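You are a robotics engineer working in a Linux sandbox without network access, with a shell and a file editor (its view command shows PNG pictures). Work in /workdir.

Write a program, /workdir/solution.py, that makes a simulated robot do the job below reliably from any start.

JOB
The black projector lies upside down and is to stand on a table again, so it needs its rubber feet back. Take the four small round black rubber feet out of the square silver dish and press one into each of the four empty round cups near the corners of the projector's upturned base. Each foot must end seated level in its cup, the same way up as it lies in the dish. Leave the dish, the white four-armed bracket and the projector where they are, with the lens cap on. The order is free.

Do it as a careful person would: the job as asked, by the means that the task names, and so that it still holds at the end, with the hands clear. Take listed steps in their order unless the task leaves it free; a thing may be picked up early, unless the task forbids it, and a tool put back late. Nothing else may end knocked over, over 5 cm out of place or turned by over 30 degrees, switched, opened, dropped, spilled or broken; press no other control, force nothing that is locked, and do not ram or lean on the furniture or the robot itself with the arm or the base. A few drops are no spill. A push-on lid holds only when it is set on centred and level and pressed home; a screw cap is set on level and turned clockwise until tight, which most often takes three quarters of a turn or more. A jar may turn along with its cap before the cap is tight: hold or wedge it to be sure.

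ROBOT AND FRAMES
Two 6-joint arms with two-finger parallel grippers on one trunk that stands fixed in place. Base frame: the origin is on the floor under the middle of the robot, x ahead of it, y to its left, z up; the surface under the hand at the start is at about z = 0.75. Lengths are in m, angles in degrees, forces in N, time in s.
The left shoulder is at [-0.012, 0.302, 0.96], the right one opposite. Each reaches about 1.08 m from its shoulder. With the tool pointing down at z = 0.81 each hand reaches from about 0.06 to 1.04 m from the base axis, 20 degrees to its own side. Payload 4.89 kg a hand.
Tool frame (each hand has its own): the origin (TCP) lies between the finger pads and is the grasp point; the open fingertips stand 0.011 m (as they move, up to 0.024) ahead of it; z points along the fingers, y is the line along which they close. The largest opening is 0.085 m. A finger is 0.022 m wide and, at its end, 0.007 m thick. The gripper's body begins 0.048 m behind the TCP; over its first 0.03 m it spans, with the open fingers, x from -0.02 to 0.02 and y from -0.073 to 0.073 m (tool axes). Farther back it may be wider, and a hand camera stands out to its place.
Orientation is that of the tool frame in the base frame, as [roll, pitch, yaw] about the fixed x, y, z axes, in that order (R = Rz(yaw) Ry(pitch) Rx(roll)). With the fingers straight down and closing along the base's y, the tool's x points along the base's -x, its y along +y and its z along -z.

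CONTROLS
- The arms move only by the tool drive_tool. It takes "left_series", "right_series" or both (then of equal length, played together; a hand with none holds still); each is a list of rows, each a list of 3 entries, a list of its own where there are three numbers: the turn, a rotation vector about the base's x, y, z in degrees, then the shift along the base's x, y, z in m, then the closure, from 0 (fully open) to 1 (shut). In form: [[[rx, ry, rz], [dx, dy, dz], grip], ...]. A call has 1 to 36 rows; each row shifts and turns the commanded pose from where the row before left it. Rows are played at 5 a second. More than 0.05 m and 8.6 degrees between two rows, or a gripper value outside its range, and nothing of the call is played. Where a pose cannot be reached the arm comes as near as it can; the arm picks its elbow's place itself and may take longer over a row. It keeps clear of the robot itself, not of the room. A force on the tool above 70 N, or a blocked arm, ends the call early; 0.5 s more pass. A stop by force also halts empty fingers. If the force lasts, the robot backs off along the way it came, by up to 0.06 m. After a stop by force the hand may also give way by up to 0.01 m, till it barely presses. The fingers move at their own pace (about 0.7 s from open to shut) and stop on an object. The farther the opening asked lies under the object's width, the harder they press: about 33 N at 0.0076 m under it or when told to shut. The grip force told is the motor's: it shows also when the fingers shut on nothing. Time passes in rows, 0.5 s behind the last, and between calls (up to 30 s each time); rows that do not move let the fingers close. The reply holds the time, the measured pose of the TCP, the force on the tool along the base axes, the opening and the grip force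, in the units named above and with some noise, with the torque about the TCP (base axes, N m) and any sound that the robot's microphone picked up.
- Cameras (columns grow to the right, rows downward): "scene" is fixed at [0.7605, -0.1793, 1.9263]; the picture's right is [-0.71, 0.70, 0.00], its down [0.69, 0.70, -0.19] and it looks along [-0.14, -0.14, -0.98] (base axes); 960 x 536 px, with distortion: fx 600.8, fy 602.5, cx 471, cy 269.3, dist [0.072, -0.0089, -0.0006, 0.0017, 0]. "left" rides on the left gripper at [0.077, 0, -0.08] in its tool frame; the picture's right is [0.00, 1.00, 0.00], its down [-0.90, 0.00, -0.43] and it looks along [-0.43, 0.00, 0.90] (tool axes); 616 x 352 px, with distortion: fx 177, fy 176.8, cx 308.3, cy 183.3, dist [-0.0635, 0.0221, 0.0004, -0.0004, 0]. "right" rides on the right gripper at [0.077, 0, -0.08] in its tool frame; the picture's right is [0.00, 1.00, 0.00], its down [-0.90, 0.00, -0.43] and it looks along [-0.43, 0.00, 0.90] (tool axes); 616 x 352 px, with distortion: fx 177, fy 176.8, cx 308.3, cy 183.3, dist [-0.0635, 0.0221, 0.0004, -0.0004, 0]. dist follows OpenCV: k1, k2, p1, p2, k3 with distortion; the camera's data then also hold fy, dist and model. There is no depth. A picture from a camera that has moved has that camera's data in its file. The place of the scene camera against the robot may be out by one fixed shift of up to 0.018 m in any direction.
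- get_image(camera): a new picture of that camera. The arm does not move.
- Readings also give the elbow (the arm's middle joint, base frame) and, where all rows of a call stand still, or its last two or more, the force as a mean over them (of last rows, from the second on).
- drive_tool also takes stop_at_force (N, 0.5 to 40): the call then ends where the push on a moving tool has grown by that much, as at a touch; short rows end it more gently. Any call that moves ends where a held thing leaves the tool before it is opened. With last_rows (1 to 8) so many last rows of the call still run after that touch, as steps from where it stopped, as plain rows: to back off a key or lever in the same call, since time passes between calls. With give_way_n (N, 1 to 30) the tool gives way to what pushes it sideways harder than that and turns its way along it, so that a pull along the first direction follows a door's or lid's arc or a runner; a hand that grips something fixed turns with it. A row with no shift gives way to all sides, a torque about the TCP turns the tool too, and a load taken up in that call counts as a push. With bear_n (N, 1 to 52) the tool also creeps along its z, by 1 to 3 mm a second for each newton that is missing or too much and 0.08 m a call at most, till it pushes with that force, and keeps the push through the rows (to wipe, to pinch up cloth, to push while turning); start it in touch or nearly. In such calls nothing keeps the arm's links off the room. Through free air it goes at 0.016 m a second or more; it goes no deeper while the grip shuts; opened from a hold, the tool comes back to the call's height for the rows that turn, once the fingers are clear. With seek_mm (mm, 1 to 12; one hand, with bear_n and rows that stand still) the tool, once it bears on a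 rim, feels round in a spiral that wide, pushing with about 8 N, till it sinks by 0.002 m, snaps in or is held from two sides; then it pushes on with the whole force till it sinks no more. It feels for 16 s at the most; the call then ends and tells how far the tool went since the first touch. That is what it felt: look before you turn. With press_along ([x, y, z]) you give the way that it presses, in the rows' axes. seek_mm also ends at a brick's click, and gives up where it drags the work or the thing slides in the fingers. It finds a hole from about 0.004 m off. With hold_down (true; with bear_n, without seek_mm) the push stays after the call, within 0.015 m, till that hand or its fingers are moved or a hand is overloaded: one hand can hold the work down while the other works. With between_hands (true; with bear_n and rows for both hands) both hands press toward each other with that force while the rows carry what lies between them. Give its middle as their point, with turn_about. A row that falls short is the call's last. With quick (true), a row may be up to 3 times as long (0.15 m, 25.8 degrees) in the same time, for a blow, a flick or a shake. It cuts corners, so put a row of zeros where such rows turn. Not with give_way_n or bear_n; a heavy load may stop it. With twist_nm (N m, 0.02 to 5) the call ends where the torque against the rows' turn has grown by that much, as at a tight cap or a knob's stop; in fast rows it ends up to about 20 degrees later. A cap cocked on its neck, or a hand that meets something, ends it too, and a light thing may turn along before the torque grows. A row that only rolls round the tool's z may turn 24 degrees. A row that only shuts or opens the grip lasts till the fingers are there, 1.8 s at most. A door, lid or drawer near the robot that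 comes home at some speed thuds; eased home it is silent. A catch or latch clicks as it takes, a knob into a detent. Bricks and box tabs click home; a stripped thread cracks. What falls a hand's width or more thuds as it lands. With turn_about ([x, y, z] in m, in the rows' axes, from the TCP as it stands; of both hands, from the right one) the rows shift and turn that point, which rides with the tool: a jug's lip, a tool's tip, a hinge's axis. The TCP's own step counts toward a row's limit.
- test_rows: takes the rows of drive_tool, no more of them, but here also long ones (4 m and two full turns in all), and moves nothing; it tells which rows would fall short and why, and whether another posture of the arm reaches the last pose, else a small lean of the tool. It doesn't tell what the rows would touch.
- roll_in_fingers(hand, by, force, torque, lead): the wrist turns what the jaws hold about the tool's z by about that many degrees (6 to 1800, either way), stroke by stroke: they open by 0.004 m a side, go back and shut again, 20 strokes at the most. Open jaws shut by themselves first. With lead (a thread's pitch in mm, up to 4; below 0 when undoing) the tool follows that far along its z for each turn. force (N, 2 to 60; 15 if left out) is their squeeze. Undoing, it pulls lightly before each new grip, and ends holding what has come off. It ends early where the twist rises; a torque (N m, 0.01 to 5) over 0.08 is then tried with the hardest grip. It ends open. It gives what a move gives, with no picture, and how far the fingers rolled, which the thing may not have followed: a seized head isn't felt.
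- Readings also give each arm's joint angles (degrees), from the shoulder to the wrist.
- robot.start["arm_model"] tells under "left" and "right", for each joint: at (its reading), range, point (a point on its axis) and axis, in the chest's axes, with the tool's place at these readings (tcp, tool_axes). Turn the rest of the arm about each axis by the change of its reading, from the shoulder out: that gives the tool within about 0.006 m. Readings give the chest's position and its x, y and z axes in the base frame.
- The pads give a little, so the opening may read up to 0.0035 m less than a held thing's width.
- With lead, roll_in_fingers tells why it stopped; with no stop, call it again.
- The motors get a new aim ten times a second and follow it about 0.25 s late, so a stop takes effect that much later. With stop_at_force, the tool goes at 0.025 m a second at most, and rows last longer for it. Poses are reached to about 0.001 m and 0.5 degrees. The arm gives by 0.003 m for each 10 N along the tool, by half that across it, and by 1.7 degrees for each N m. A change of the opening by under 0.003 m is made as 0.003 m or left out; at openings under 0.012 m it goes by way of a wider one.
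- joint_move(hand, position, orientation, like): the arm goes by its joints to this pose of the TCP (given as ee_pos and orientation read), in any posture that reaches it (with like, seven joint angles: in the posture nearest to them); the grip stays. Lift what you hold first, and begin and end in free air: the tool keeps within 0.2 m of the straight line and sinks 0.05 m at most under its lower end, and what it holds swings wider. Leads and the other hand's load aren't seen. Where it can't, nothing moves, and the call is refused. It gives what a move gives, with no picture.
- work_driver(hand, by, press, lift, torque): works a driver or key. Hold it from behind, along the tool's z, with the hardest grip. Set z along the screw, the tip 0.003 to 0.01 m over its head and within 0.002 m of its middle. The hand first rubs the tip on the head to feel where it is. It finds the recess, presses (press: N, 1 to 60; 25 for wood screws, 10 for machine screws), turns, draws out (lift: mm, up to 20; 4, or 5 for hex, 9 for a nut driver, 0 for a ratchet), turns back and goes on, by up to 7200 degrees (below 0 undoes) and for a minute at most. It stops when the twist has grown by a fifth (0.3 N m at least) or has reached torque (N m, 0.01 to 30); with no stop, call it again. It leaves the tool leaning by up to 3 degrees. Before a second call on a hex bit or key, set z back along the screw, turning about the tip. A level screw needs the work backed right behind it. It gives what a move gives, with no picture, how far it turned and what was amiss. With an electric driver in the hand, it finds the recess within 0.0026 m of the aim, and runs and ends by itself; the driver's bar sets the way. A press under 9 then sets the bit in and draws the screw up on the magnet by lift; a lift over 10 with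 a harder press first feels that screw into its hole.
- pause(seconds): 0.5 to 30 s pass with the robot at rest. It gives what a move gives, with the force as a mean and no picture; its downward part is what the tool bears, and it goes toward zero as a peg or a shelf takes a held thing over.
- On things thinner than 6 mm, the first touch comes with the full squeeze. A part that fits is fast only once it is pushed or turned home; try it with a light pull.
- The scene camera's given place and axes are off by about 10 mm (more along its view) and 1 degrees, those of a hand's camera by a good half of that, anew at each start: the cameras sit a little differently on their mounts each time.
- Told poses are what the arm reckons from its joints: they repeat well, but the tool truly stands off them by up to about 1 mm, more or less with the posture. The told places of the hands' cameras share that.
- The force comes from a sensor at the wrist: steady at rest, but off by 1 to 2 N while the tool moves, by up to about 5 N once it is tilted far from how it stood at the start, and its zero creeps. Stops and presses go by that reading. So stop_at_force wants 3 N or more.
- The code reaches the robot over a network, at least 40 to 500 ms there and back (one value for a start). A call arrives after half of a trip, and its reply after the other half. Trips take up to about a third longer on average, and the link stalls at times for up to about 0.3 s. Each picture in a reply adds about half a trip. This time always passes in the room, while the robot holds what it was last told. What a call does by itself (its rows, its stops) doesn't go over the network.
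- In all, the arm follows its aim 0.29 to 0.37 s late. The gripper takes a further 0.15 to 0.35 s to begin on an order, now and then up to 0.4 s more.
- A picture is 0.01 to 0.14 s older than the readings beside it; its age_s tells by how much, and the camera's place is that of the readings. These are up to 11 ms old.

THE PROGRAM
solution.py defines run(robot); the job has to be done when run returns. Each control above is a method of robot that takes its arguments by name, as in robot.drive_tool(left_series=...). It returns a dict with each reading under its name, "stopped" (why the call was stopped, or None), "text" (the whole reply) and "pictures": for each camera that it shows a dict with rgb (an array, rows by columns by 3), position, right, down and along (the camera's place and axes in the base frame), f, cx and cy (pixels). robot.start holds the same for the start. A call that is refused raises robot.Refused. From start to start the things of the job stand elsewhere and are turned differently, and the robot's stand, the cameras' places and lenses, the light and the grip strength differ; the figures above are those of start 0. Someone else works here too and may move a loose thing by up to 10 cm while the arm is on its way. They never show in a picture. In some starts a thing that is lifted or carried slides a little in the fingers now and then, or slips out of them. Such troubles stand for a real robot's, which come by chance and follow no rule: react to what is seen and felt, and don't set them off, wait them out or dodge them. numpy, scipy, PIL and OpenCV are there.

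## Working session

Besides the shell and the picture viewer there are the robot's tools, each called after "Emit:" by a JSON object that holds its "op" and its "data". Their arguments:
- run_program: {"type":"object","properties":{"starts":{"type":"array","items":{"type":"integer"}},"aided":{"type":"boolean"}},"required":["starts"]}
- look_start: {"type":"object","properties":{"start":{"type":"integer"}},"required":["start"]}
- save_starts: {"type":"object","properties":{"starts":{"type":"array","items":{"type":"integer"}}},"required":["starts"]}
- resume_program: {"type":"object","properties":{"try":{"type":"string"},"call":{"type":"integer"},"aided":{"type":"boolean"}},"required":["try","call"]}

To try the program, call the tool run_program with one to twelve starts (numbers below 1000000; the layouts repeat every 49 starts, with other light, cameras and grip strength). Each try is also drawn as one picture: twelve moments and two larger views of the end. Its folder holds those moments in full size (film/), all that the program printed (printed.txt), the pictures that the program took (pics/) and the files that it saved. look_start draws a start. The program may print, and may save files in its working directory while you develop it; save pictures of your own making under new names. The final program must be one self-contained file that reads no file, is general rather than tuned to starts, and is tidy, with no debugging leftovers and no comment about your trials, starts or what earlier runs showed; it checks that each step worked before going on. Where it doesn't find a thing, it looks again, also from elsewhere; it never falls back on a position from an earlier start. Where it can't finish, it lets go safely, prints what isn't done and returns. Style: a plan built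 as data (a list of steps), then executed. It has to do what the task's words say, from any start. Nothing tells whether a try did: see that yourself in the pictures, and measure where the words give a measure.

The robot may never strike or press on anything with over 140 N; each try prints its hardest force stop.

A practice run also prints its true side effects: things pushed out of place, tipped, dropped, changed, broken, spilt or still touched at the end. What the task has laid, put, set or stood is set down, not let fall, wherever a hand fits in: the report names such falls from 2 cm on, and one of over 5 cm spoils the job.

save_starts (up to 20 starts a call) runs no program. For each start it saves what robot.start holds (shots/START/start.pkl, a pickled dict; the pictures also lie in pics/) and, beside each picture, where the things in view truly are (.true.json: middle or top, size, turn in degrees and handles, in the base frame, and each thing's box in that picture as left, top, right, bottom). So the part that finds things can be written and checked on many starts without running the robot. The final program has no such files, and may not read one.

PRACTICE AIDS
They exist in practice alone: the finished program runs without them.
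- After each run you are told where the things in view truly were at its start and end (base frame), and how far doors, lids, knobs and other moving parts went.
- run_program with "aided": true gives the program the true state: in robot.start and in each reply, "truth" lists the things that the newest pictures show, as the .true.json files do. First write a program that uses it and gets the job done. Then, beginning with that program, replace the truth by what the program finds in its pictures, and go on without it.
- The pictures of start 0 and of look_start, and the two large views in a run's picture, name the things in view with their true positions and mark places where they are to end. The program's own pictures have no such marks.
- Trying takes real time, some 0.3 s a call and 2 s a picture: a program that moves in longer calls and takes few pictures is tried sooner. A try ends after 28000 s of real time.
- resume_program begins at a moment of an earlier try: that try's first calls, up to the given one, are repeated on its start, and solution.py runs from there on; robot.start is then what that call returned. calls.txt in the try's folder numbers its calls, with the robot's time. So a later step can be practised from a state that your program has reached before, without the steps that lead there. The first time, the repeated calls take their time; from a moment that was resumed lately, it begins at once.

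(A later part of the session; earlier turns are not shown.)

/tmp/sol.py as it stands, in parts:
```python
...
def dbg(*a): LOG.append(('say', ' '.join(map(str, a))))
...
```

Emit:
{"op": "run_program", "data": {"starts": [0,1,4,6,7,8,10,11,12,16,21,32], "aided": true}}

```text
start 0: the program ran to its end; ended at 2201 s after 1514 calls; force stops 0; side effects: none; picture: runs/032_start0/film.png
truly, at the start (base frame, m): rubber foot middle [0.548, -0.118, 0.756], turned -90.0 degrees; lens side rear foot cup top [0.538, -0.472, 0.865], turned -171.0 degrees; rubber foot middle [0.512, -0.118, 0.756], turned -90.0 degrees; lens side front foot cup top [0.514, -0.315, 0.865], turned -171.0 degrees; rubber foot middle [0.548, -0.082, 0.756], turned -90.0 degrees; vent side rear foot cup top [0.764, -0.437, 0.865], turned -171.0 degrees; rubber foot middle [0.512, -0.082, 0.756], turned -90.0 degrees; vent side front foot cup top [0.74, -0.28, 0.865], turned -171.0 degrees; screw dish middle [0.53, -0.1, 0.756], turned -90.0 degrees; projector middle [0.636, -0.359, 0.81], turned -171.0 degrees; lens cap middle [0.532, -0.218, 0.822], turned -171.0 degrees; ceiling bracket middle [1.156, -0.34, 0.775], turned -90.0 degrees; tilt foot middle [0.606, -0.267, 0.857], turned -171.0 degrees; focus ring middle [0.533, -0.228, 0.822], turned to 20.0 degrees (shut 0.0, open 120.0)
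truly, at the end (base frame, m): rubber foot middle [0.538, -0.472, 0.868], turned -140.0 degrees; lens side rear foot cup top [0.538, -0.472, 0.865], turned -171.0 degrees; rubber foot middle [0.514, -0.314, 0.868], turned -113.0 degrees; lens side front foot cup top [0.514, -0.315, 0.865], turned -171.0 degrees; rubber foot middle [0.764, -0.437, 0.868], turned 96.0 degrees; vent side rear foot cup top [0.764, -0.437, 0.865], turned -171.0 degrees; rubber foot middle [0.672, -0.368, 0.862], turned -148.0 degrees; vent side front foot cup top [0.74, -0.28, 0.865], turned -171.0 degrees; screw dish middle [0.528, -0.095, 0.756], turned -90.0 degrees; projector middle [0.636, -0.359, 0.81], turned -171.0 degrees; lens cap middle [0.532, -0.218, 0.822], turned -171.0 degrees; ceiling bracket middle [1.156, -0.34, 0.775], turned -90.0 degrees; dust filter middle [0.781, -0.367, 0.817], turned -171.0 degrees; tilt foot middle [0.606, -0.267, 0.857], turned -171.0 degrees; focus ring middle [0.533, -0.228, 0.822], turned to 20.0 degrees (shut 0.0, open 120.0); cross-head screwdriver middle [0.925, -0.485, 0.761], turned 85.0 degrees
truly, parts that move: focus ring turns from 0 (shut) to 120 (open) degrees: 20 at the start, 20 to 20 on the way, 20 at the end; projector source button slides from 0 (shut) to 2 (open) mm: -0 at the start, -0 to -0 on the way, -0 at the end; projector power button slides from 0 (shut) to 2 (open) mm: -0 at the start, -0 to -0 on the way, -0 at the end
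carry (lens side front): right arm: the foot slipped out of the fingers.
carry (vent side rear): right arm: the foot slipped out of the fingers.
carry (vent side front): right arm: the foot slipped out of the fingers.
fetch (vent side front): nothing was under the fingers.
fetch (vent side front): nothing was under the fingers.
fetch (vent side front): nothing was under the fingers.
fetch (vent side front): nothing was under the fingers.

start 1: the program ran to its end; ended at 556 s after 422 calls; force stops 0; side effects: none; picture: runs/032_start1/film.png
truly, at the start (base frame, m): rubber foot middle [0.598, -0.068, 0.756], turned -90.0 degrees; lens side rear foot cup top [0.747, 0.387, 0.865], turned -3.0 degrees; rubber foot middle [0.562, -0.068, 0.756], turned -90.0 degrees; lens side front foot cup top [0.738, 0.228, 0.865], turned -3.0 degrees; rubber foot middle [0.598, -0.032, 0.756], turned -90.0 degrees; vent side rear foot cup top [0.518, 0.399, 0.865], turned -3.0 degrees; rubber foot middle [0.562, -0.032, 0.756], turned -90.0 degrees; vent side front foot cup top [0.51, 0.24, 0.865], turned -3.0 degrees; screw dish middle [0.58, -0.05, 0.756], turned -90.0 degrees; projector middle [0.627, 0.297, 0.81], turned -3.0 degrees; lens cap middle [0.701, 0.137, 0.822], turned -3.0 degrees; ceiling bracket middle [1.206, -0.29, 0.775], turned -90.0 degrees; dust filter middle [0.487, 0.334, 0.817], turned -3.0 degrees; tilt foot middle [0.638, 0.2, 0.857], turned -3.0 degrees; focus ring middle [0.701, 0.147, 0.822], turned to 20.0 degrees (shut 0.0, open 120.0)
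truly, at the end (base frame, m): rubber foot middle [0.747, 0.388, 0.868], turned 30.0 degrees; lens side rear foot cup top [0.747, 0.387, 0.865], turned -3.0 degrees; rubber foot middle [0.738, 0.228, 0.868], turned 7.0 degrees; lens side front foot cup top [0.738, 0.228, 0.865], turned -3.0 degrees; rubber foot middle [0.518, 0.399, 0.868], turned -74.0 degrees; vent side rear foot cup top [0.518, 0.399, 0.865], turned -3.0 degrees; rubber foot middle [0.51, 0.241, 0.868], turned -93.0 degrees; vent side front foot cup top [0.51, 0.24, 0.865], turned -3.0 degrees; screw dish middle [0.58, -0.05, 0.756], turned -90.0 degrees; projector middle [0.627, 0.297, 0.81], turned -3.0 degrees; lens cap middle [0.701, 0.137, 0.822], turned -3.0 degrees; ceiling bracket middle [1.206, -0.29, 0.775], turned -90.0 degrees; dust filter middle [0.487, 0.334, 0.817], turned -3.0 degrees
truly, parts that move: focus ring turns from 0 (shut) to 120 (open) degrees: 20 at the start, 20 to 20 on the way, 20 at the end; console power button slides from 0 (shut) to 2 (open) mm: -0 at the start, -0 to -0 on the way, -0 at the end
All four feet are seated.

start 4: the program ran to its end; ended at 1128 s after 830 calls; force stops 0; side effects: none; picture: runs/032_start4/film.png
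truly, at the start (base frame, m): lens side rear foot cup top [0.529, -0.453, 0.865], turned -164.0 degrees; lens side front foot cup top [0.486, -0.301, 0.865], turned -164.0 degrees; vent side rear foot cup top [0.749, -0.391, 0.865], turned -164.0 degrees; vent side front foot cup top [0.706, -0.238, 0.865], turned -164.0 degrees; screw dish middle [0.53, -0.05, 0.756], turned -90.0 degrees; projector middle [0.613, -0.33, 0.81], turned -164.0 degrees; lens cap middle [0.492, -0.203, 0.822], turned -164.0 degrees; ceiling bracket middle [1.156, -0.29, 0.775], turned -90.0 degrees; tilt foot middle [0.572, -0.242, 0.857], turned -164.0 degrees; focus ring middle [0.495, -0.212, 0.822], turned to 20.0 degrees (shut 0.0, open 120.0); dust filter middle [0.758, -0.319, 0.817], turned -164.0 degrees
truly, at the end (base frame, m): lens side rear foot cup top [0.529, -0.453, 0.865], turned -164.0 degrees; rubber foot middle [0.485, -0.301, 0.868], turned -114.0 degrees; lens side front foot cup top [0.486, -0.301, 0.865], turned -164.0 degrees; vent side rear foot cup top [0.749, -0.391, 0.865], turned -164.0 degrees; rubber foot middle [0.707, -0.238, 0.868], turned 163.0 degrees; vent side front foot cup top [0.706, -0.238, 0.865], turned -164.0 degrees; screw dish middle [0.53, -0.05, 0.756], turned -90.0 degrees; projector middle [0.613, -0.33, 0.81], turned -164.0 degrees; lens cap middle [0.492, -0.203, 0.822], turned -164.0 degrees; ceiling bracket middle [1.156, -0.29, 0.775], turned -90.0 degrees
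truly, parts that move: focus ring turns from 0 (shut) to 120 (open) degrees: 20 at the start, 20 to 20 on the way, 20 at the end; inner pliers handle turns from 0 (shut) to 172 (open) degrees: -0 at the start, -0 to -0 on the way, -0 at the end; outer pliers handle turns from 0 (shut) to 172 (open) degrees: -0 at the start, -0 to -0 on the way, -0 at the end; projector power button slides from 0 (shut) to 2 (open) mm: -0 at the start, -0 to -0 on the way, -0 at the end; projector source button slides from 0 (shut) to 2 (open) mm: -0 at the start, -0 to -0 on the way, -0 at the end
carry (lens side rear): right arm: the foot slipped out of the fingers.
fetch (lens side rear): the fingers met something beside the foot.
fetch (lens side rear): the fingers met something beside the foot.
fetch (lens side rear): the fingers met something beside the foot.
fetch (lens side rear): nothing was under the fingers.
fetch (lens side rear): the fingers met something beside the foot.
fetch (lens side rear): nothing was under the fingers.
fetch (lens side rear): nothing was under the fingers.
fetch (lens side rear): nothing was under the fingers.
fetch (lens side rear): nothing was under the fingers.
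Not done: no foot is seated in these cups: lens side rear.

start 6: the program ran to its end; ended at 613 s after 451 calls; force stops 0; side effects: none; picture: runs/032_start6/film.png
truly, at the start (base frame, m): lens side rear foot cup top [1.033, -0.138, 0.865], turned -78.0 degrees; lens side front foot cup top [0.878, -0.171, 0.865], turned -78.0 degrees; vent side rear foot cup top [0.985, 0.086, 0.865], turned -78.0 degrees; vent side front foot cup top [0.83, 0.053, 0.865], turned -78.0 degrees; screw dish middle [0.58, -0.1, 0.756], turned -90.0 degrees; projector middle [0.915, -0.046, 0.81], turned -78.0 degrees; lens cap middle [0.78, -0.158, 0.822], turned -78.0 degrees; ceiling bracket middle [1.206, -0.34, 0.775], turned -90.0 degrees
truly, at the end (base frame, m): rubber foot middle [1.033, -0.138, 0.868], turned 159.0 degrees; lens side rear foot cup top [1.033, -0.138, 0.865], turned -78.0 degrees; rubber foot middle [0.877, -0.171, 0.868], turned 143.0 degrees; lens side front foot cup top [0.878, -0.171, 0.865], turned -78.0 degrees; rubber foot middle [0.984, 0.087, 0.868], turned -54.0 degrees; vent side rear foot cup top [0.985, 0.086, 0.865], turned -78.0 degrees; vent side front foot cup top [0.83, 0.053, 0.865], turned -78.0 degrees; screw dish middle [0.58, -0.1, 0.756], turned -90.0 degrees; projector middle [0.915, -0.046, 0.81], turned -78.0 degrees; lens cap middle [0.78, -0.158, 0.822], turned -78.0 degrees; ceiling bracket middle [1.206, -0.34, 0.775], turned -90.0 degrees
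truly, parts that move: focus ring turns from 0 (shut) to 120 (open) degrees: 20 at the start, 20 to 20 on the way, 20 at the end; console power button slides from 0 (shut) to 2 (open) mm: -0 at the start, -0 to -0 on the way, -0 at the end; inner pliers handle turns from 0 (shut) to 172 (open) degrees: -0 at the start, -0 to -0 on the way, -0 at the end; second bracket arm slides from -48 (shut) to 22 (open) mm: 0 at the start, 0 to 0 on the way, 0 at the end; first bracket arm slides from -46 (shut) to 24 (open) mm: -0 at the start, -0 to -0 on the way, -0 at the end; outer pliers handle turns from 0 (shut) to 172 (open) degrees: -0 at the start, -0 to -0 on the way, -0 at the end
All four feet are seated.

start 7: the program ran to its end; ended at 2121 s after 1461 calls; force stops 0; side effects: none; picture: runs/032_start7/film.png
truly, at the start (base frame, m): lens side rear foot cup top [0.652, 0.443, 0.865], turned 28.0 degrees; lens side front foot cup top [0.727, 0.303, 0.865], turned 28.0 degrees; vent side rear foot cup top [0.45, 0.335, 0.865], turned 28.0 degrees; vent side front foot cup top [0.525, 0.195, 0.865], turned 28.0 degrees; screw dish middle [0.53, -0.05, 0.756], turned -90.0 degrees; projector middle [0.596, 0.305, 0.81], turned 28.0 degrees; lens cap middle [0.742, 0.206, 0.822], turned 28.0 degrees; ceiling bracket middle [1.156, -0.29, 0.775], turned -90.0 degrees; tilt foot middle [0.656, 0.227, 0.857], turned 28.0 degrees; focus ring middle [0.737, 0.215, 0.822], turned to 20.0 degrees (shut 0.0, open 120.0); dust filter middle [0.457, 0.263, 0.817], turned 28.0 degrees
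truly, at the end (base frame, m): lens side rear foot cup top [0.652, 0.443, 0.865], turned 28.0 degrees; lens side front foot cup top [0.727, 0.303, 0.865], turned 28.0 degrees; vent side rear foot cup top [0.45, 0.335, 0.865], turned 28.0 degrees; rubber foot middle [0.634, 0.17, 0.755], turned -2.0 degrees; vent side front foot cup top [0.525, 0.195, 0.865], turned 28.0 degrees; screw dish middle [0.53, -0.05, 0.756], turned -90.0 degrees; projector middle [0.596, 0.305, 0.81], turned 28.0 degrees; lens cap middle [0.742, 0.206, 0.822], turned 28.0 degrees; ceiling bracket middle [1.156, -0.29, 0.775], turned -90.0 degrees
truly, parts that move: focus ring turns from 0 (shut) to 120 (open) degrees: 20 at the start, 20 to 20 on the way, 20 at the end; console power button slides from 0 (shut) to 2 (open) mm: -0 at the start, -0 to -0 on the way, -0 at the end; inner pliers handle turns from 0 (shut) to 172 (open) degrees: -0 at the start, -0 to -0 on the way, -0 at the end; outer pliers handle turns from 0 (shut) to 172 (open) degrees: -0 at the start, -0 to -0 on the way, -0 at the end; projector source button slides from 0 (shut) to 2 (open) mm: -0 at the start, -0 to -0 on the way, -0 at the end; projector power button slides from 0 (shut) to 2 (open) mm: -0 at the start, -0 to -0 on the way, -0 at the end
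carry (lens side rear): left arm: the foot slipped out of the fingers.
carry (vent side front): left arm: the foot slipped out of the fingers.
fetch (vent side front): the fingers met something beside the foot.
fetch (vent side front): the fingers met something beside the foot.
fetch (vent side front): no loose foot is in sight.
fetch (vent side front): no loose foot is in sight.
fetch (vent side front): no loose foot is in sight.
fetch (vent side front): no loose foot is in sight.
fetch (vent side front): no loose foot is in sight.
fetch (vent side front): left arm: it fell short of its aim.
fetch (vent side front): no loose foot is in sight.
Not done: no foot is seated in these cups: vent side front.

start 8: the program ran to its end; ended at 2141 s after 1605 calls; force stops 0; side effects: none; picture: runs/032_start8/film.png
truly, at the start (base frame, m): rubber foot middle [0.598, -0.118, 0.756], turned -90.0 degrees; lens side rear foot cup top [0.944, -0.248, 0.865], turned -87.0 degrees; rubber foot middle [0.562, -0.118, 0.756], turned -90.0 degrees; lens side front foot cup top [0.786, -0.258, 0.865], turned -87.0 degrees; rubber foot middle [0.598, -0.082, 0.756], turned -90.0 degrees; vent side rear foot cup top [0.931, -0.02, 0.865], turned -87.0 degrees; rubber foot middle [0.562, -0.082, 0.756], turned -90.0 degrees; vent side front foot cup top [0.772, -0.029, 0.865], turned -87.0 degrees; screw dish middle [0.58, -0.1, 0.756], turned -90.0 degrees; projector middle [0.842, -0.14, 0.81], turned -87.0 degrees; lens cap middle [0.691, -0.231, 0.822], turned -87.0 degrees; ceiling bracket middle [1.206, -0.34, 0.775], turned -90.0 degrees; focus ring middle [0.701, -0.23, 0.822], turned to 20.0 degrees (shut 0.0, open 120.0); tilt foot middle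 [0.747, -0.161, 0.857], turned -87.0 degrees
truly, at the end (base frame, m): rubber foot middle [0.945, -0.249, 0.868], turned -112.0 degrees; lens side rear foot cup top [0.945, -0.248, 0.865], turned -86.0 degrees; rubber foot middle [0.787, -0.258, 0.868], turned -177.0 degrees; lens side front foot cup top [0.787, -0.258, 0.865], turned -86.0 degrees; rubber foot middle [0.932, -0.02, 0.868], turned -127.0 degrees; vent side rear foot cup top [0.931, -0.02, 0.865], turned -86.0 degrees; rubber foot middle [0.932, -0.243, 0.861], turned 29.0 degrees; vent side front foot cup top [0.773, -0.03, 0.865], turned -86.0 degrees; screw dish middle [0.58, -0.1, 0.756], turned -90.0 degrees; projector middle [0.842, -0.14, 0.81], turned -86.0 degrees; lens cap middle [0.692, -0.231, 0.822], turned -86.0 degrees; ceiling bracket middle [1.206, -0.34, 0.775], turned -90.0 degrees
truly, parts that move: focus ring turns from 0 (shut) to 120 (open) degrees: 20 at the start, 20 to 20 on the way, 20 at the end; inner pliers handle turns from 0 (shut) to 172 (open) degrees: -0 at the start, -0 to -0 on the way, -0 at the end; outer pliers handle turns from 0 (shut) to 172 (open) degrees: -0 at the start, -0 to -0 on the way, -0 at the end; console power button slides from 0 (shut) to 2 (open) mm: -0 at the start, -0 to -0 on the way, -0 at the end; pliers jaw turns from 0 (shut) to 25 (open) degrees: 0 at the start, 0 to 0 on the way, 0 at the end
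regrip (lens side rear): right arm: the foot slipped out of the fingers.
carry (vent side front): right arm: the foot slipped out of the fingers.
fetch (vent side front): right arm: stopped in row 3 (right hand): the held thing left the tool; the commanded pose is now the measured one.
fetch (vent side front): right arm: it fell short of its aim.
fetch (vent side front): the fingers met something beside the foot.
fetch (vent side front): right arm: it fell short of its aim.
fetch (vent side front): the fingers met something beside the foot.
fetch (vent side front): no loose foot is in sight.
fetch (vent side front): no loose foot is in sight.
fetch (vent side front): no loose foot is in sight.
fetch (vent side front): no loose foot is in sight.
Not done: no foot is seated in these cups: vent side front.

start 10: the program ran to its end; ended at 522 s after 437 calls; force stops 0; side effects: none; picture: runs/032_start10/film.png
truly, at the start (base frame, m): lens side rear foot cup top [0.946, -0.015, 0.865], turned -73.0 degrees; lens side front foot cup top [0.794, -0.06, 0.865], turned -73.0 degrees; vent side rear foot cup top [0.881, 0.205, 0.865], turned -73.0 degrees; vent side front foot cup top [0.729, 0.159, 0.865], turned -73.0 degrees; screw dish middle [0.53, -0.05, 0.756], turned -90.0 degrees; projector middle [0.821, 0.068, 0.81], turned -73.0 degrees; lens cap middle [0.696, -0.055, 0.822], turned -73.0 degrees; ceiling bracket middle [1.156, -0.29, 0.775], turned -90.0 degrees; focus ring middle [0.705, -0.052, 0.822], turned to 20.0 degrees (shut 0.0, open 120.0); tilt foot middle [0.734, 0.025, 0.857], turned -73.0 degrees; dust filter middle [0.809, 0.212, 0.817], turned -73.0 degrees
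truly, at the end (base frame, m): rubber foot middle [0.946, -0.014, 0.868], turned -53.0 degrees; lens side rear foot cup top [0.946, -0.015, 0.865], turned -73.0 degrees; rubber foot middle [0.794, -0.059, 0.868], turned -55.0 degrees; lens side front foot cup top [0.794, -0.06, 0.865], turned -73.0 degrees; rubber foot middle [0.881, 0.204, 0.868], turned -61.0 degrees; vent side rear foot cup top [0.881, 0.205, 0.865], turned -73.0 degrees; vent side front foot cup top [0.729, 0.159, 0.865], turned -73.0 degrees; screw dish middle [0.531, -0.05, 0.756], turned -90.0 degrees; projector middle [0.822, 0.068, 0.81], turned -73.0 degrees; lens cap middle [0.696, -0.055, 0.822], turned -73.0 degrees; ceiling bracket middle [1.156, -0.29, 0.775], turned -90.0 degrees
truly, parts that move: focus ring turns from 0 (shut) to 120 (open) degrees: 20 at the start, 20 to 20 on the way, 20 at the end; console power button slides from 0 (shut) to 2 (open) mm: -0 at the start, -0 to -0 on the way, -0 at the end; second bracket arm slides from -48 (shut) to 22 (open) mm: 0 at the start, 0 to 0 on the way, 0 at the end; inner pliers handle turns from 0 (shut) to 172 (open) degrees: -0 at the start, -0 to -0 on the way, -0 at the end; first bracket arm slides from -46 (shut) to 24 (open) mm: -0 at the start, -0 to -0 on the way, -0 at the end; outer pliers handle turns from 0 (shut) to 172 (open) degrees: -0 at the start, -0 to -0 on the way, -0 at the end; second arm pivot turns from -60 (shut) to 40 (open) degrees: -0 at the start, -0 to -0 on the way, -0 at the end
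All four feet are seated.

start 11: the program ran to its end; ended at 571 s after 487 calls; force stops 0; side effects: none; picture: runs/032_start11/film.png
truly, at the start (base frame, m): lens side rear foot cup top [0.988, 0.079, 0.865], turned -67.0 degrees; lens side front foot cup top [0.843, 0.016, 0.865], turned -67.0 degrees; vent side rear foot cup top [0.897, 0.289, 0.865], turned -67.0 degrees; vent side front foot cup top [0.752, 0.226, 0.865], turned -67.0 degrees; screw dish middle [0.58, 0.0, 0.756], turned -90.0 degrees; projector middle [0.855, 0.146, 0.81], turned -67.0 degrees; lens cap middle [0.744, 0.009, 0.822], turned -67.0 degrees; ceiling bracket middle [1.206, -0.24, 0.775], turned -90.0 degrees; tilt foot middle [0.773, 0.093, 0.857], turned -67.0 degrees; dust filter middle [0.825, 0.288, 0.817], turned -67.0 degrees; focus ring middle [0.753, 0.013, 0.822], turned to 20.0 degrees (shut 0.0, open 120.0)
truly, at the end (base frame, m): rubber foot middle [0.987, 0.079, 0.868], turned -49.0 degrees; lens side rear foot cup top [0.988, 0.079, 0.865], turned -67.0 degrees; rubber foot middle [0.842, 0.016, 0.868], turned -54.0 degrees; lens side front foot cup top [0.843, 0.016, 0.865], turned -67.0 degrees; vent side rear foot cup top [0.897, 0.289, 0.865], turned -67.0 degrees; rubber foot middle [0.751, 0.226, 0.868], turned -59.0 degrees; vent side front foot cup top [0.752, 0.226, 0.865], turned -67.0 degrees; screw dish middle [0.583, 0.0, 0.756], turned -90.0 degrees; projector middle [0.855, 0.146, 0.81], turned -67.0 degrees; lens cap middle [0.744, 0.009, 0.822], turned -67.0 degrees; ceiling bracket middle [1.206, -0.24, 0.775], turned -90.0 degrees
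truly, parts that move: focus ring turns from 0 (shut) to 120 (open) degrees: 20 at the start, 20 to 20 on the way, 20 at the end; console power button slides from 0 (shut) to 2 (open) mm: -0 at the start, -0 to -0 on the way, -0 at the end; second bracket arm slides from -48 (shut) to 22 (open) mm: 0 at the start, 0 to 0 on the way, 0 at the end; inner pliers handle turns from 0 (shut) to 172 (open) degrees: -0 at the start, -0 to -0 on the way, -0 at the end; first bracket arm slides from -46 (shut) to 24 (open) mm: -0 at the start, -0 to -0 on the way, -0 at the end; second arm pivot turns from -60 (shut) to 40 (open) degrees: -0 at the start, -0 to -0 on the way, -0 at the end; outer pliers handle turns from 0 (shut) to 172 (open) degrees: -0 at the start, -0 to -0 on the way, -0 at the end
fetch (vent side rear): the foot stuck to the dish and had to be peeled off.
All four feet are seated.

start 12: the program ran to its end; ended at 660 s after 452 calls; force stops 0; side effects: none; picture: runs/032_start12/film.png
truly, at the start (base frame, m): lens side rear foot cup top [0.888, 0.246, 0.865], turned -23.0 degrees; lens side front foot cup top [0.827, 0.1, 0.865], turned -23.0 degrees; vent side rear foot cup top [0.676, 0.334, 0.865], turned -23.0 degrees; vent side front foot cup top [0.616, 0.187, 0.865], turned -23.0 degrees; screw dish middle [0.63, -0.05, 0.756], turned -90.0 degrees; projector middle [0.745, 0.201, 0.81], turned -23.0 degrees; lens cap middle [0.761, 0.026, 0.822], turned -23.0 degrees; ceiling bracket middle [1.256, -0.29, 0.775], turned -90.0 degrees; tilt foot middle [0.723, 0.107, 0.857], turned -23.0 degrees; focus ring middle [0.765, 0.035, 0.822], turned to 20.0 degrees (shut 0.0, open 120.0); dust filter middle [0.625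, 0.283, 0.817], turned -23.0 degrees
truly, at the end (base frame, m): rubber foot middle [0.887, 0.246, 0.868], turned -65.0 degrees; lens side rear foot cup top [0.888, 0.246, 0.865], turned -23.0 degrees; rubber foot middle [0.826, 0.1, 0.868], turned 163.0 degrees; lens side front foot cup top [0.827, 0.1, 0.865], turned -23.0 degrees; vent side rear foot cup top [0.676, 0.334, 0.865], turned -23.0 degrees; vent side front foot cup top [0.616, 0.187, 0.865], turned -23.0 degrees; screw dish middle [0.63, -0.05, 0.756], turned -90.0 degrees; projector middle [0.745, 0.201, 0.81], turned -23.0 degrees; lens cap middle [0.761, 0.026, 0.822], turned -23.0 degrees; ceiling bracket middle [1.256, -0.29, 0.775], turned -90.0 degrees
truly, parts that move: focus ring turns from 0 (shut) to 120 (open) degrees: 20 at the start, 20 to 20 on the way, 20 at the end; console power button slides from 0 (shut) to 2 (open) mm: -0 at the start, -0 to -0 on the way, -0 at the end
All four feet are seated.

start 16: the program ran to its end; ended at 1244 s after 848 calls; force stops 1, the hardest at 90 N; side effects: none; picture: runs/032_start16/film.png
truly, at the start (base frame, m): lens side rear foot cup top [0.507, -0.377, 0.865], turned 178.0 degrees; lens side front foot cup top [0.513, -0.218, 0.865], turned 178.0 degrees; vent side rear foot cup top [0.736, -0.385, 0.865], turned 178.0 degrees; vent side front foot cup top [0.742, -0.227, 0.865], turned 178.0 degrees; screw dish middle [0.58, -0.05, 0.756], turned -90.0 degrees; projector middle [0.625, -0.285, 0.81], turned 178.0 degrees; lens cap middle [0.549, -0.127, 0.822], turned 178.0 degrees; ceiling bracket middle [1.206, -0.29, 0.775], turned -90.0 degrees; tilt foot middle [0.613, -0.188, 0.857],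 turned 178.0 degrees; focus ring middle [0.549, -0.136, 0.822], turned to 20.0 degrees (shut 0.0, open 120.0)
truly, at the end (base frame, m): rubber foot middle [0.512, -0.38, 0.868], turned -88.0 degrees; lens side rear foot cup top [0.512, -0.381, 0.865], turned 179.0 degrees; rubber foot middle [0.515, -0.221, 0.868], turned -117.0 degrees; lens side front foot cup top [0.515, -0.222, 0.865], turned 179.0 degrees; rubber foot middle [0.741, -0.384, 0.868], turned 29.0 degrees; vent side rear foot cup top [0.741, -0.384, 0.865], turned 179.0 degrees; rubber foot middle [0.648, -0.231, 0.864], turned -87.0 degrees; vent side front foot cup top [0.744, -0.226, 0.865], turned 179.0 degrees; screw dish middle [0.58, -0.05, 0.756], turned -90.0 degrees; projector middle [0.628, -0.287, 0.81], turned 179.0 degrees; lens cap middle [0.549, -0.13, 0.822], turned 179.0 degrees; ceiling bracket middle [1.206, -0.29, 0.775], turned -90.0 degrees
truly, parts that move: focus ring turns from 0 (shut) to 120 (open) degrees: 20 at the start, 20 to 20 on the way, 20 at the end; outer pliers handle turns from 0 (shut) to 172 (open) degrees: -0 at the start, -0 to -0 on the way, -0 at the end; inner pliers handle turns from 0 (shut) to 172 (open) degrees: -0 at the start, -0 to -0 on the way, -0 at the end
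insert (vent side rear): right arm: the foot slipped out of the fingers.
regrip (lens side front): left arm: stopped in row 4 (left hand): the held thing left the tool; the commanded pose is now the measured one.
While getting clear: left arm: the foot slipped out of the fingers.
carry (vent side front): left arm: the foot slipped out of the fingers.
fetch (vent side front): left arm: it fell short of its aim.
fetch (vent side front): left arm: it fell short of its aim.
fetch (vent side front): left arm: it fell short of its aim.
fetch (vent side front): left arm: it fell short of its aim.
fetch (vent side front): left arm: it fell short of its aim.
fetch (vent side front): left arm: it fell short of its aim.
fetch (vent side front): left arm: it fell short of its aim.
fetch (vent side front): left arm: it fell short of its aim.
fetch (vent side front): left arm: it fell short of its aim.
Not done: no foot is seated in these cups: vent side front.

start 21: the program ran to its end; ended at 602 s after 495 calls; force stops 0; side effects: none; picture: runs/032_start21/film.png
truly, at the start (base frame, m): rubber foot middle [0.598, -0.018, 0.756], turned -90.0 degrees; lens side rear foot cup top [0.969, 0.049, 0.865], turned -77.0 degrees; rubber foot middle [0.562, -0.018, 0.756], turned -90.0 degrees; lens side front foot cup top [0.814, 0.013, 0.865], turned -77.0 degrees; rubber foot middle [0.598, 0.018, 0.756], turned -90.0 degrees; vent side rear foot cup top [0.918, 0.272, 0.865], turned -77.0 degrees; rubber foot middle [0.562, 0.018, 0.756], turned -90.0 degrees; vent side front foot cup top [0.763, 0.236, 0.865], turned -77.0 degrees; screw dish middle [0.58, 0.0, 0.756], turned -90.0 degrees; projector middle [0.85, 0.139, 0.81], turned -77.0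 degrees; lens cap middle [0.716, 0.025, 0.822], turned -77.0 degrees; ceiling bracket middle [1.206, -0.24, 0.775], turned -90.0 degrees; tilt foot middle [0.759, 0.102, 0.857], turned -77.0 degrees; focus ring middle [0.726, 0.027, 0.822], turned to 20.0 degrees (shut 0.0, open 120.0); dust filter middle [0.847, 0.284, 0.817], turned -77.0 degrees
truly, at the end (base frame, m): rubber foot middle [0.97, 0.049, 0.868], turned -52.0 degrees; lens side rear foot cup top [0.969, 0.049, 0.865], turned -77.0 degrees; rubber foot middle [0.814, 0.014, 0.868], turned -51.0 degrees; lens side front foot cup top [0.814, 0.013, 0.865], turned -77.0 degrees; rubber foot middle [0.918, 0.272, 0.868], turned -35.0 degrees; vent side rear foot cup top [0.918, 0.272, 0.865], turned -77.0 degrees; rubber foot middle [0.764, 0.236, 0.868], turned -49.0 degrees; vent side front foot cup top [0.763, 0.236, 0.865], turned -77.0 degrees; screw dish middle [0.58, 0.0, 0.756], turned -90.0 degrees; projector middle [0.85, 0.139, 0.81], turned -77.0 degrees; lens cap middle [0.716, 0.025, 0.822], turned -77.0 degrees; ceiling bracket middle [1.206, -0.24, 0.775], turned -90.0 degrees
truly, parts that move: focus ring turns from 0 (shut) to 120 (open) degrees: 20 at the start, 20 to 20 on the way, 20 at the end; console power button slides from 0 (shut) to 2 (open) mm: -0 at the start, -0 to -0 on the way, -0 at the end
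All four feet are seated.

start 32: the program ran to its end; ended at 487 s after 409 calls; force stops 0; side effects: none; picture: runs/032_start32/film.png
truly, at the start (base frame, m): lens side rear foot cup top [0.932, 0.094, 0.865], turned -21.0 degrees; rubber foot middle [0.512, -0.018, 0.756], turned -90.0 degrees; lens side front foot cup top [0.875, -0.054, 0.865], turned -21.0 degrees; vent side rear foot cup top [0.718, 0.176, 0.865], turned -21.0 degrees; rubber foot middle [0.512, 0.018, 0.756], turned -90.0 degrees; vent side front foot cup top [0.662, 0.028, 0.865], turned -21.0 degrees; screw dish middle [0.53, 0.0, 0.756], turned -90.0 degrees; projector middle [0.791, 0.046, 0.81], turned -21.0 degrees; lens cap middle [0.811, -0.129, 0.822], turned -21.0 degrees; ceiling bracket middle [1.156, -0.24, 0.775], turned -90.0 degrees; dust filter middle [0.669, 0.124, 0.817], turned -21.0 degrees; tilt foot middle [0.771, -0.05, 0.857], turned -21.0 degrees; focus ring middle [0.815, -0.12, 0.822], turned to 20.0 degrees (shut 0.0, open 120.0)
truly, at the end (base frame, m): rubber foot middle [0.931, 0.094, 0.868], turned -19.0 degrees; lens side rear foot cup top [0.932, 0.094, 0.865], turned -21.0 degrees; rubber foot middle [0.876, -0.054, 0.868], turned -48.0 degrees; lens side front foot cup top [0.875, -0.054, 0.865], turned -21.0 degrees; vent side rear foot cup top [0.718, 0.176, 0.865], turned -21.0 degrees; vent side front foot cup top [0.661, 0.028, 0.865], turned -21.0 degrees; screw dish middle [0.53, 0.0, 0.756], turned -90.0 degrees; projector middle [0.791, 0.046, 0.81], turned -21.0 degrees; lens cap middle [0.811, -0.129, 0.822], turned -21.0 degrees; ceiling bracket middle [1.156, -0.24, 0.775], turned -90.0 degrees
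truly, parts that move: focus ring turns from 0 (shut) to 120 (open) degrees: 20 at the start, 20 to 20 on the way, 20 at the end; console power button slides from 0 (shut) to 2 (open) mm: -0 at the start, -0 to -0 on the way, -0 at the end; second bracket arm slides from -48 (shut) to 22 (open) mm: 0 at the start, 0 to 0 on the way, 0 at the end; inner pliers handle turns from 0 (shut) to 172 (open) degrees: -0 at the start, -0 to -0 on the way, -0 at the end; first bracket arm slides from -46 (shut) to 24 (open) mm: -0 at the start, -0 to -0 on the way, -0 at the end; outer pliers handle turns from 0 (shut) to 172 (open) degrees: -0 at the start, -0 to -0 on the way, -0 at the end; second arm pivot turns from -60 (shut) to 40 (open) degrees: -0 at the start, -0 to -0 on the way, -0 at the end
All four feet are seated.
```

```bash
cd /workdir; cat > dev/tr.sh <<'E'
#!/bin/bash
# tr.sh NNN_startS from count width: the story of a try from its first trouble on
grep -v "dish score\|^  cup\|^projector\|^dish\|  cal\|level\|^moved\|  held\|^== \|unsettled\|released\|pressed\|  bench\|\] 0\.0[0-9]* \[\]$" /workdir/runs/$1/dbg.txt | sed -E 's/np.float64//g; s/(\.[0-9][0-9])[0-9]{8,}/\1/g; s/\(\[[0-9., -]*, 0\.868\], 0\),? ?//g; s/\(\[[0-9., -]*, 0\.756\], 0\),? ?/d /g; s/the commanded pose is now the measured one//; s/ +/ /g' | sed -n '/^STOP\|^TROUBLE/,$p' | cut -c1-${4:-150} | sed -n "${2:-1},+${3:-40}p"
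E
chmod +x dev/tr.sh; dev/tr.sh 032_start0 1 52; echo ======; dev/tr.sh 032_start4 1 30
```

```text
STOP stopped in row 1 (right hand): the held thing left the tool; [36.2 7.2 0. ] 0.0045
TROUBLE carry right arm: the foot slipped out of the fingers at [ 0.5762 -0.3204 0.877 ] [([0.58, -0.323, 0.862], 0), d d ]
foot 2 [0.2, 0.2, 0.3] 5.0 0.98
grip floor -2.1 up -0.3 0.0104 20.8
held [-0.1 -0.4 2.4] true ([0.6, 0.8, 2.1], 0)
STOP stopped in row 30 (right hand): the held thing left the tool; [0.1 0.2 0.6] 0.0056
TROUBLE carry right arm: the foot slipped out of the fingers at [ 0.7384 -0.3237 0.8776] [([0.58, -0.323, 0.862], 0), d ([0.738, -0.327, 0.862], 0)]
foot 1 [0.3, 0.3, 0.3] 5.2 1.0
grip floor -1.9 up -0.2 0.0099 19.5
held [0.4 0.4 2.1] true ([0.8, 0.3, 2.0], 0)
STOP stopped in row 13 (right hand): the held thing left the tool; [ 0.1 0.4 -0. ] 0.0045
TROUBLE carry right arm: the foot slipped out of the fingers at [ 0.7083 -0.3006 0.877 ] [([0.58, -0.323, 0.862], 0), ([0.71, -0.303, 0.862], 0), ([0.
 inspect [ 0.7083 -0.3006 0.8586] 0.06 [('F', 0.88, 1, [0.3, 0.4, 0.5]), ('F', 0.83, 1, [0.8, 0.9, 0.5])]
 inspect [ 0.7383 -0.3266 0.8586] 0.008 [('F', 0.87, 1, [0.3, 0.9, 0.5])]
 way 0.09 30 38 40.0
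grip floor -2.7 up 0.1 0.0104 20.6
held [-0.8 -0.3 2.6] true ([-1.8, -0.7, 1.7], 1)
 ledge 0.79 [0.5, 0.5, 1.6] guess [-0.7, 2.0, -2.3] bright 66 124
grip floor -1.3 up 0.2 0.0104 20.2
held [-0.2 0.1 1.1] true ([0.2, 0.8, 1.9], 2)
 try 0 0 over rim 0.1 ([-0.5, 0.3, 1.9], 2)
 heights [ 0. -0.1] ([0.0, 1.0, 3.0], 0)
 inspect [ 0.5762 -0.3204 0.8586] 0.06 [('F', 0.77, 1, [-0.3, 1.6, -1.5]), ('F', 0.49, 0, [49.7, 34.6, -1.5])]
 inspect [ 0.5797 -0.3214 0.8586] 0.008 [('F', 0.66, 1, [0.2, 0.6, 0.5])]
 way 0.11 110 121 40.0
 lies 3.5 40.0 ([1.3, 0.3, -2.5], 0) None
 way 0.11 110 121 40.0
grip floor -2.9 up 0.2 0.0104 20.4
held [0.4 0. 2.7] true ([-0.5, 0.3, 1.7], 2)
 ledge 0.89 [0.1, 0.7, 1.6] guess [-0.4, 0.7, -1.6] bright 55 124
grip floor -0.8 up 0.0 0.0104 20.3
held [ 0.6 -0.1 0.8] true ([-0.5, -0.8, 1.7], 1)
 try 0 0 over rim -0.2 ([-0.2, -0.5, 1.7], 1)
 heights [-0.1 -0.2] ([0.0, 0.0, 3.0], 0)
 inspect [ 0.5802 -0.3224 0.8586] 0.06 [('F', 0.49, 0, [-33.3, 81.1, -1.5])]
 inspect [ 0.6387 -0.2869 0.8586] 0.008 [('F', 0.5, 0, [-32.3, 82.1, -1.5])]
 inspect [ 0.528 -0.104 0.7538] 0.06 [('F', 0.5, 0, [-12.5, 243.0, -111.7]), ('E', 0.54, 1, [-3.0, 261.0, -115.5]), ('E', 0.54, 1, [-19.0, 261.0, -115
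 inspect [ 0.6265 -0.2878 0.8586] 0.07 [('F', 0.51, 1, [96.5, 41.2, 4.5]), ('F', 0.50, 0, [-32.0, 81.7, -1.5]), ('F', 0.5, 1, [85.5, 55.2, -15.5])]
 inspect [ 0.5472 -0.4313 0.8586] 0.07 [('F', 0.58, 0, [25.7, -9.3, 4.5]), ('E', 0.47, 1, [-60.8, 1.7, -115.5]), ('E', 0.47, 1, [-62.8, 13.7, -115.5])
 inspect [ 0.628 -0.104 0.75 ] 0.06 [('E', 0.48, 0, [45.0, 187.0, -111.7])]
 way 0.11 120 133 40.0
 lies 0.6 40.0 ([-78.1, 33.1, 3.4], 0) None
 inspect [ 0.6397 -0.2859 0.8586] 0.06 [('F', 0.5, 0, [-41.8, 80.1, -1.5])]
 inspect [ 0.5802 -0.3224 0.8586] 0.06 [('F', 0.49, 0, [-42.8, 79.1, -1.5])]
 inspect [ 0.53 -0.102 0.7538] 0.06 [('F', 0.50, 0, [-12.5, 243.5, -111.7]), ('E', 0.54, 1, [-20.0, 260.0, -115.5])]
 inspect [ 0.5015 -0.0705 0.7538] 0.008 [('E', 0.49, 0, [-22.5, 259.5, -115.5])]
 inspect [ 0.494 -0.054 0.75 ] 0.008 [('E', 0.55, 0, [-20.0, 259.0, -115.5])]
 inspect [ 0.6265 -0.2878 0.8586] 0.07 [('F', 0.50, 1, [96.5, 41.2, 4.5])]
 inspect [ 0.6461 -0.4163 0.8586] 0.07 [('F', 0.58, 1, [-7.9, -7.8, -1.5]), ('F', 0.50, 0, [-45.4, -46.3, -1.5])]
 inspect [ 0.5472 -0.4313 0.8586] 0.07 [('F', 0.56, 0, [25.7, -9.3, 4.5]), ('E', 0.47, 1, [-63.8, 25.7, -115.5]), ('E', 0.47, 1, [-60.8, 3.7, -115.5])
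 inspect [ 0.63 -0.102 0.75 ] 0.06 [('E', 0.49, 0, [45.0, 187.0, -111.7])]
 way 0.15 60 100 5.0
 lies 11.7 5.0 ([-254.7, 27.8, 106.3], 0) [-0.2588 0.9659 0. ]
======
STOP stopped in row 12 (right hand): the held thing left the tool; [-0.1 -0.2 0.5] 0.0057
TROUBLE carry right arm: the foot slipped out of the fingers at [ 0.5504 -0.4745 0.8775] []
foot 3 [0.9, -1.1, 0.3] 4.9 1.0
grip floor -1.4 up 0.2 0.0099 25.8
held [ 0.2 -0.4 1.2] true ([1.4, 0.3, 1.4], 0)
 ledge 0.84 [0.1, -0.2, 1.6] guess [0.8, -0.4, -2.1] bright 63 131
grip floor -1.0 up 0.3 0.0099 19.4
held [-0.1 -0.6 0.7] true ([1.2, -0.3, 1.1], 1)
 try 0 0 over rim 0.4 ([1.5, 0.5, 1.3], 1)
 heights [-0.1 0. ] ([26.0, 233.0, -109.0], 0)
foot 2 [0.9, -1.1, 0.3] 5.0 0.96
grip floor -1.2 up -0.0 0.0099 25.1
held [0.1 0. 1.2] true ([1.1, -0.3, 1.2], 1)
 ledge 0.97 [-0.4, -0.5, 1.6] guess [-0.9, -0.5, -0.9] bright 67 131
grip floor -0.5 up 0.1 0.0099 25.7
held [0.2 0.6 0.4] true ([0.8, 0.7, 1.2], 1)
 try 0 0 over rim 0.0 ([1.2, -0.1, 1.2], 1)
 heights [-0.2 0.1] ([-201.0, 323.0, -109.0], 0)
foot 1 [0.7, -1.0, 0.3] 5.0 1.0
grip floor -1.5 up 0.4 0.0103 25.8
held [ 0.2 -0.2 1.1] true ([0.7, -0.1, 1.7], 1)
 ledge 0.95 [0.8, -0.7, 1.6] guess [0.6, -0.7, -1.8] bright 68 131
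grip floor -0.4 up -0.0 0.0103 26.1
held [ 0.4 -0.2 0.4] true ([1.4, 0.3, 0.9], 0)
 try 0 0 over rim 0.1 ([1.1, 0.4, 1.0], 0)
 heights [-0. -0.1] []
 inspect [ 0.5504 -0.4745 0.847 ] 0.06 [('F', 0.92, 0, [0.4, -1.0, 1.5]), ('F', 0.81, 0, [-10.1, 16.0, 17.5])]
 inspect [ 0.5654 -0.479 0.847 ] 0.008 [('F', 0.79, 0, [0.9, 0.0, -2.5])]
 way 0.41 110 103 40.0
TROUBLE fetch the fingers met something beside the foot at [ 0.5658 -0.4783 0.8474] [([0.565, -0.478, 0.849], 180), ]
 inspect [ 0.5659 -0.4782 0.847 ] 0.06 [('F', 0.92, 0, [-0.6, -0.2, -0.5]), ('F', 0.72, 0, [-7.6, 15.8, 19.5])]
```

```bash
cd /workdir; dev/tr.sh 032_start4 31 30 | grep -v "^ way"; echo ====== 8; dev/tr.sh 032_start8 1 70 | grep -v "^foot\|ledge\|heights\| try" | head -52
```

```text
 inspect [ 0.5659 -0.4782 0.847 ] 0.06 [('F', 0.92, 0, [-0.6, -0.2, -0.5]), ('F', 0.72, 0, [-7.6, 15.8, 19.5])]
 inspect [ 0.5644 -0.4782 0.847 ] 0.008 [('F', 0.77, 0, [0.4, -0.2, -2.5])]
TROUBLE fetch the fingers met something beside the foot at [ 0.5654 -0.4789 0.8485] [([0.565, -0.478, 0.849], 180), ]
 inspect [ 0.5655 -0.4783 0.847 ] 0.06 [('F', 0.95, 0, [0.5, -1.3, 1.5]), ('F', 0.81, 0, [-11.5, 15.7, 17.5])]
 inspect [ 0.5655 -0.4793 0.847 ] 0.008 [('F', 0.80, 0, [1.0, -0.8, -0.5])]
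TROUBLE fetch the fingers met something beside the foot at [ 0.566 -0.4798 0.8486] [([0.565, -0.478, 0.849], 180), ]
 inspect [ 0.566 -0.479 0.847] 0.06 [('F', 0.73, 0, [4.0, -4.0, 9.5]), ('F', 0.68, 0, [-5.5, 17.0, 19.5])]
 inspect [ 0.569 -0.482 0.847] 0.008 [('F', 0.56, 0, [3.5, -3.5, 15.5])]
 inspect [ 0.53 -0.052 0.7538] 0.06 [('F', 0.47, 0, [76.5, 280.5, -111.7])]
 inspect [ 0.5684 -0.4788 0.847 ] 0.03 [('F', 0.63, 0, [3.9, -3.3, 11.5]), ('F', 0.56, 0, [-6.1, 16.7, 21.5])]
 inspect [ 0.5828 -0.4731 0.847 ] 0.03 [('F', 0.70, 0, [-7.7, 15.9, 21.5]), ('F', 0.66, 0, [2.8, -4.6, 11.5])]
 inspect [ 0.6076 -0.3691 0.8586] 0.03 [('F', 0.55, 0, [44.6, 91.9, 11.5])]
 inspect [ 0.6096 -0.3861 0.8586] 0.008 [('F', 0.55, 0, [45.1, 91.4, 13.5])]
 inspect [ 0.6902 -0.2346 0.8586] 0.07 [('F', 0.47, 1, [-8.8, -65.1, -5.5])]
 inspect [ 0.7262 -0.3596 0.8586] 0.07 [('F', 0.47, 1, [-8.3, -66.6, -7.5]), ('F', 0.47, 1, [-33.3, 71.9, -7.5])]
 inspect [ 0.5941 -0.2623 0.8586] 0.07 [('F', 0.54, 0, [-99.9, -20.3, -7.5]), ('F', 0.52, 1, [79.1, 65.7, -17.5])]
 inspect [ 0.6071 -0.2583 0.8586] 0.008 [('F', 0.51, 0, [-99.9, -19.8, -7.5])]
 inspect [ 0.6301 -0.3873 0.8586] 0.07 [('F', 0.68, 0, [-0.4, 20.7, 23.5]), ('F', 0.56, 0, [45.1, 90.7, 11.5]), ('F', 0.49, 1, [-106.9, 47.7, -7.5])]
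 inspect [ 0.534 -0.415 0.8586] 0.07 [('E', 0.48, 1, [-99.0, 9.0, -96.5])]
TROUBLE fetch nothing was under the fingers at [ 0.5698 -0.4828 0.855 ] []
 inspect [ 0.5685 -0.4815 0.847 ] 0.06 [('F', 0.86, 0, [-3.0, 1.0, -4.5]), ('F', 0.79, 0, [-5.5, 17.0, 19.5]), ('F', 0.58, 0, [6.5, -5.5, 13.5])]
TROUBLE fetch the fingers met something beside the foot at [ 0.5635 -0.4789 0.8515] [([0.565, -0.478, 0.849], 180), ]
 inspect [ 0.5622 -0.4769 0.847 ] 0.06 [('F', 0.73, 0, [-5.8, 17.1, 19.5]), ('F', 0.73, 0, [3.7, -3.4, 9.5])]
TROUBLE fetch nothing was under the fingers at [ 0.5611 -0.4622 0.8608] [([0.565, -0.478, 0.849], 180), ]
 inspect [ 0.5592 -0.4611 0.847 ] 0.06 [('F', 0.72, 0, [-7.3, 16.4, 19.5]), ('F', 0.69, 0, [3.2, -4.1, 9.5])]
 inspect [ 0.5682 -0.4821 0.847 ] 0.008 [('F', 0.62, 0, [3.2, -3.1, 13.5])]
====== 8
STOP stopped in row 2 (right hand): the held thing left the tool; [ 0.5 -1. 0.5] 0.0028
TROUBLE regrip right arm: the foot slipped out of the fingers at [ 0.9125 -0.2407 0.8775] [d ([0.925, -0.244, 0.861], 180), d d ]
grip floor -2.5 up 0.1 0.0105 27.2
held [ 0.3 -0.5 2.4] true ([0.8, -0.8, 2.6], 1)
grip floor -1.6 up 0.1 0.0101 27.7
held [ 0.3 -0.3 1.5] true ([0.3, -0.2, 1.5], 0)
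grip floor -2.2 up -0.2 0.0101 26.7
held [0.4 0.8 2.4] true ([1.2, -0.6, 2.7], 1)
grip floor -2.0 up 0.0 0.0101 25.0
held [-0. -0.2 2. ] true ([0.5, -0.6, 2.0], 0)
grip floor -2.1 up 0.2 0.0105 26.6
held [0.4 0.4 1.9] true ([0.3, -0.3, 2.5], 1)
STOP stopped in row 2 (right hand): the held thing left the tool; [-0.3 0.1 -0.3] 0.0028
TROUBLE carry right arm: the foot slipped out of the fingers at [ 0.6182 -0.1103 0.77 ] [([0.581, -0.069, 0.757], 0), ([0.926, -0.244, 0.861], 180)]
grip floor -2.4 up 0.2 0.0101 26.7
held [0.2 0.2 2.2] true ([0.7, 0.0, 2.3], 0)
grip floor -1.9 up 0.0 0.0101 25.9
held [-0.2 -0.5 1.9] true ([-0.1, -0.3, 2.0], 1)
 inspect [ 0.6182 -0.1103 0.7552] 0.06 [('F', 0.54, 0, [-174.8, 189.2, -111.7]), ('E', 0.47, 1, [-153.8, 202.7, -115.5])]
 inspect [ 0.9125 -0.2407 0.8586] 0.06 [('F', 0.99, 0, [0.5, -0.2, -0.5]), ('F', 0.75, 0, [14.0, 26.8, -21.5])]
 inspect [ 0.9265 -0.2442 0.8586] 0.008 [('F', 0.99, 0, [-0.5, -0.7, 1.5])]
 way 0.19 12 23 40.0
STOP stopped in row 3 (right hand): the held thing left the tool; [-0.2 0.4 1.1] 0.0049
TROUBLE fetch right arm: stopped in row 3 (right hand): the held thing left the tool; at [ 0.9255 -0.2443 0.8606] [([0.932, -0.243, 0.861], 180)]
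 inspect [ 0.9255 -0.2443 0.8586] 0.06 [('F', 0.98, 0, [-0.5, -0.3, 1.5]), ('F', 0.68, 0, [26.0, 21.7, -14.5])]
 inspect [ 0.9315 -0.2433 0.8586] 0.008 [('F', 0.99, 0, [0.5, 0.7, -0.5])]
 way 0.66 300 312 58.0
STOP None [-23.2 0.7 -0.9] 0.0189
TROUBLE fetch right arm: it fell short of its aim at [ 0.8987 -0.2418 0.8941] [([0.932, -0.243, 0.861], 180)]
 inspect [ 0.8987 -0.2418 0.8586] 0.06 [('F', 0.99, 0, [0.7, 0.2, -0.5]), ('F', 0.81, 0, [13.2, 26.7, -19.5])]
 inspect [ 0.9327 -0.2428 0.8586] 0.008 [('F', 0.99, 0, [0.2, 0.2, -0.5])]
 way 1.3 12 23 40.0
TROUBLE fetch the fingers met something beside the foot at [ 0.9313 -0.2428 0.8646] [([0.932, -0.243, 0.861], 180)]
 inspect [ 0.932 -0.2428 0.8586] 0.06 [('F', 0.98, 0, [-0.5, -0.3, 1.5]), ('F', 0.68, 0, [26.0, 22.2, -14.5])]
 inspect [ 0.9315 -0.2433 0.8586] 0.008 [('F', 0.98, 0, [0.0, 0.7, -0.5])]
 way 1.06 300 312 58.0
STOP None [-26.4 -3.8 -0.4] 0.0189
TROUBLE fetch right arm: it fell short of its aim at [ 0.8959 -0.248 0.8946] [([0.932, -0.243, 0.861], 180)]
 inspect [ 0.932 -0.2423 0.8586] 0.06 [('F', 0.73, 0, [25.5, 22.7, -14.5])]
 way 2.39 12 25 40.0
TROUBLE fetch the fingers met something beside the foot at [ 0.9577 -0.2208 0.858 ] [([0.932, -0.243, 0.861], 180)]
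 inspect [ 0.9574 -0.2204 0.847 ] 0.06 [('F', 0.57, 0, [25.4, 22.6, -16.5])]
 inspect [ 0.932 -0.2423 0.8586] 0.06 [('F', 0.73, 0, [25.5, 22.7, -14.5])]
 inspect [ 0.6182 -0.1103 0.7552] 0.06 [('F', 0.54, 0, [-174.8, 189.2, -111.7]), ('E', 0.46, 1, [-153.8, 202.7, -115.5])]
 inspect [ 0.58 -0.098 0.7538] 0.06 [('F', 0.54, 0, [-175.0, 189.5, -111.7])]
 inspect [ 0.9313 -0.2427 0.8586] 0.03 [('F', 0.62, 0, [25.8, 22.3, -16.5])]
 inspect [ 0.8755 -0.1419 0.8586] 0.03 [('F', 0.49, 1, [-73.5, -96.9, -7.5]), ('F', 0.49, 0, [-38.5, 86.1, -0.5])]
 inspect [ 0.8585 -0.1169 0.8586] 0.008 [('F', 0.52, 1, [-73.0, -96.4, -7.5])]
 inspect [ 0.8935 -0.1569 0.8586] 0.008 [('F', 0.49, 0, [-38.0, 86.1, -0.5])]
 inspect [ 0.8605 -0.1324 0.8586] 0.03 [('F', 0.49, 1, [-73.5, -96.9, -7.5])]
 inspect [ 0.7719 -0.1447 0.8586] 0.07 [('F', 0.56, 0, [-19.6, 123.8, -7.5])]
 inspect [ 0.7674 -0.1342 0.8586] 0.008 [('F', 0.51, 0, [-18.6, 117.3, -7.5])]
```

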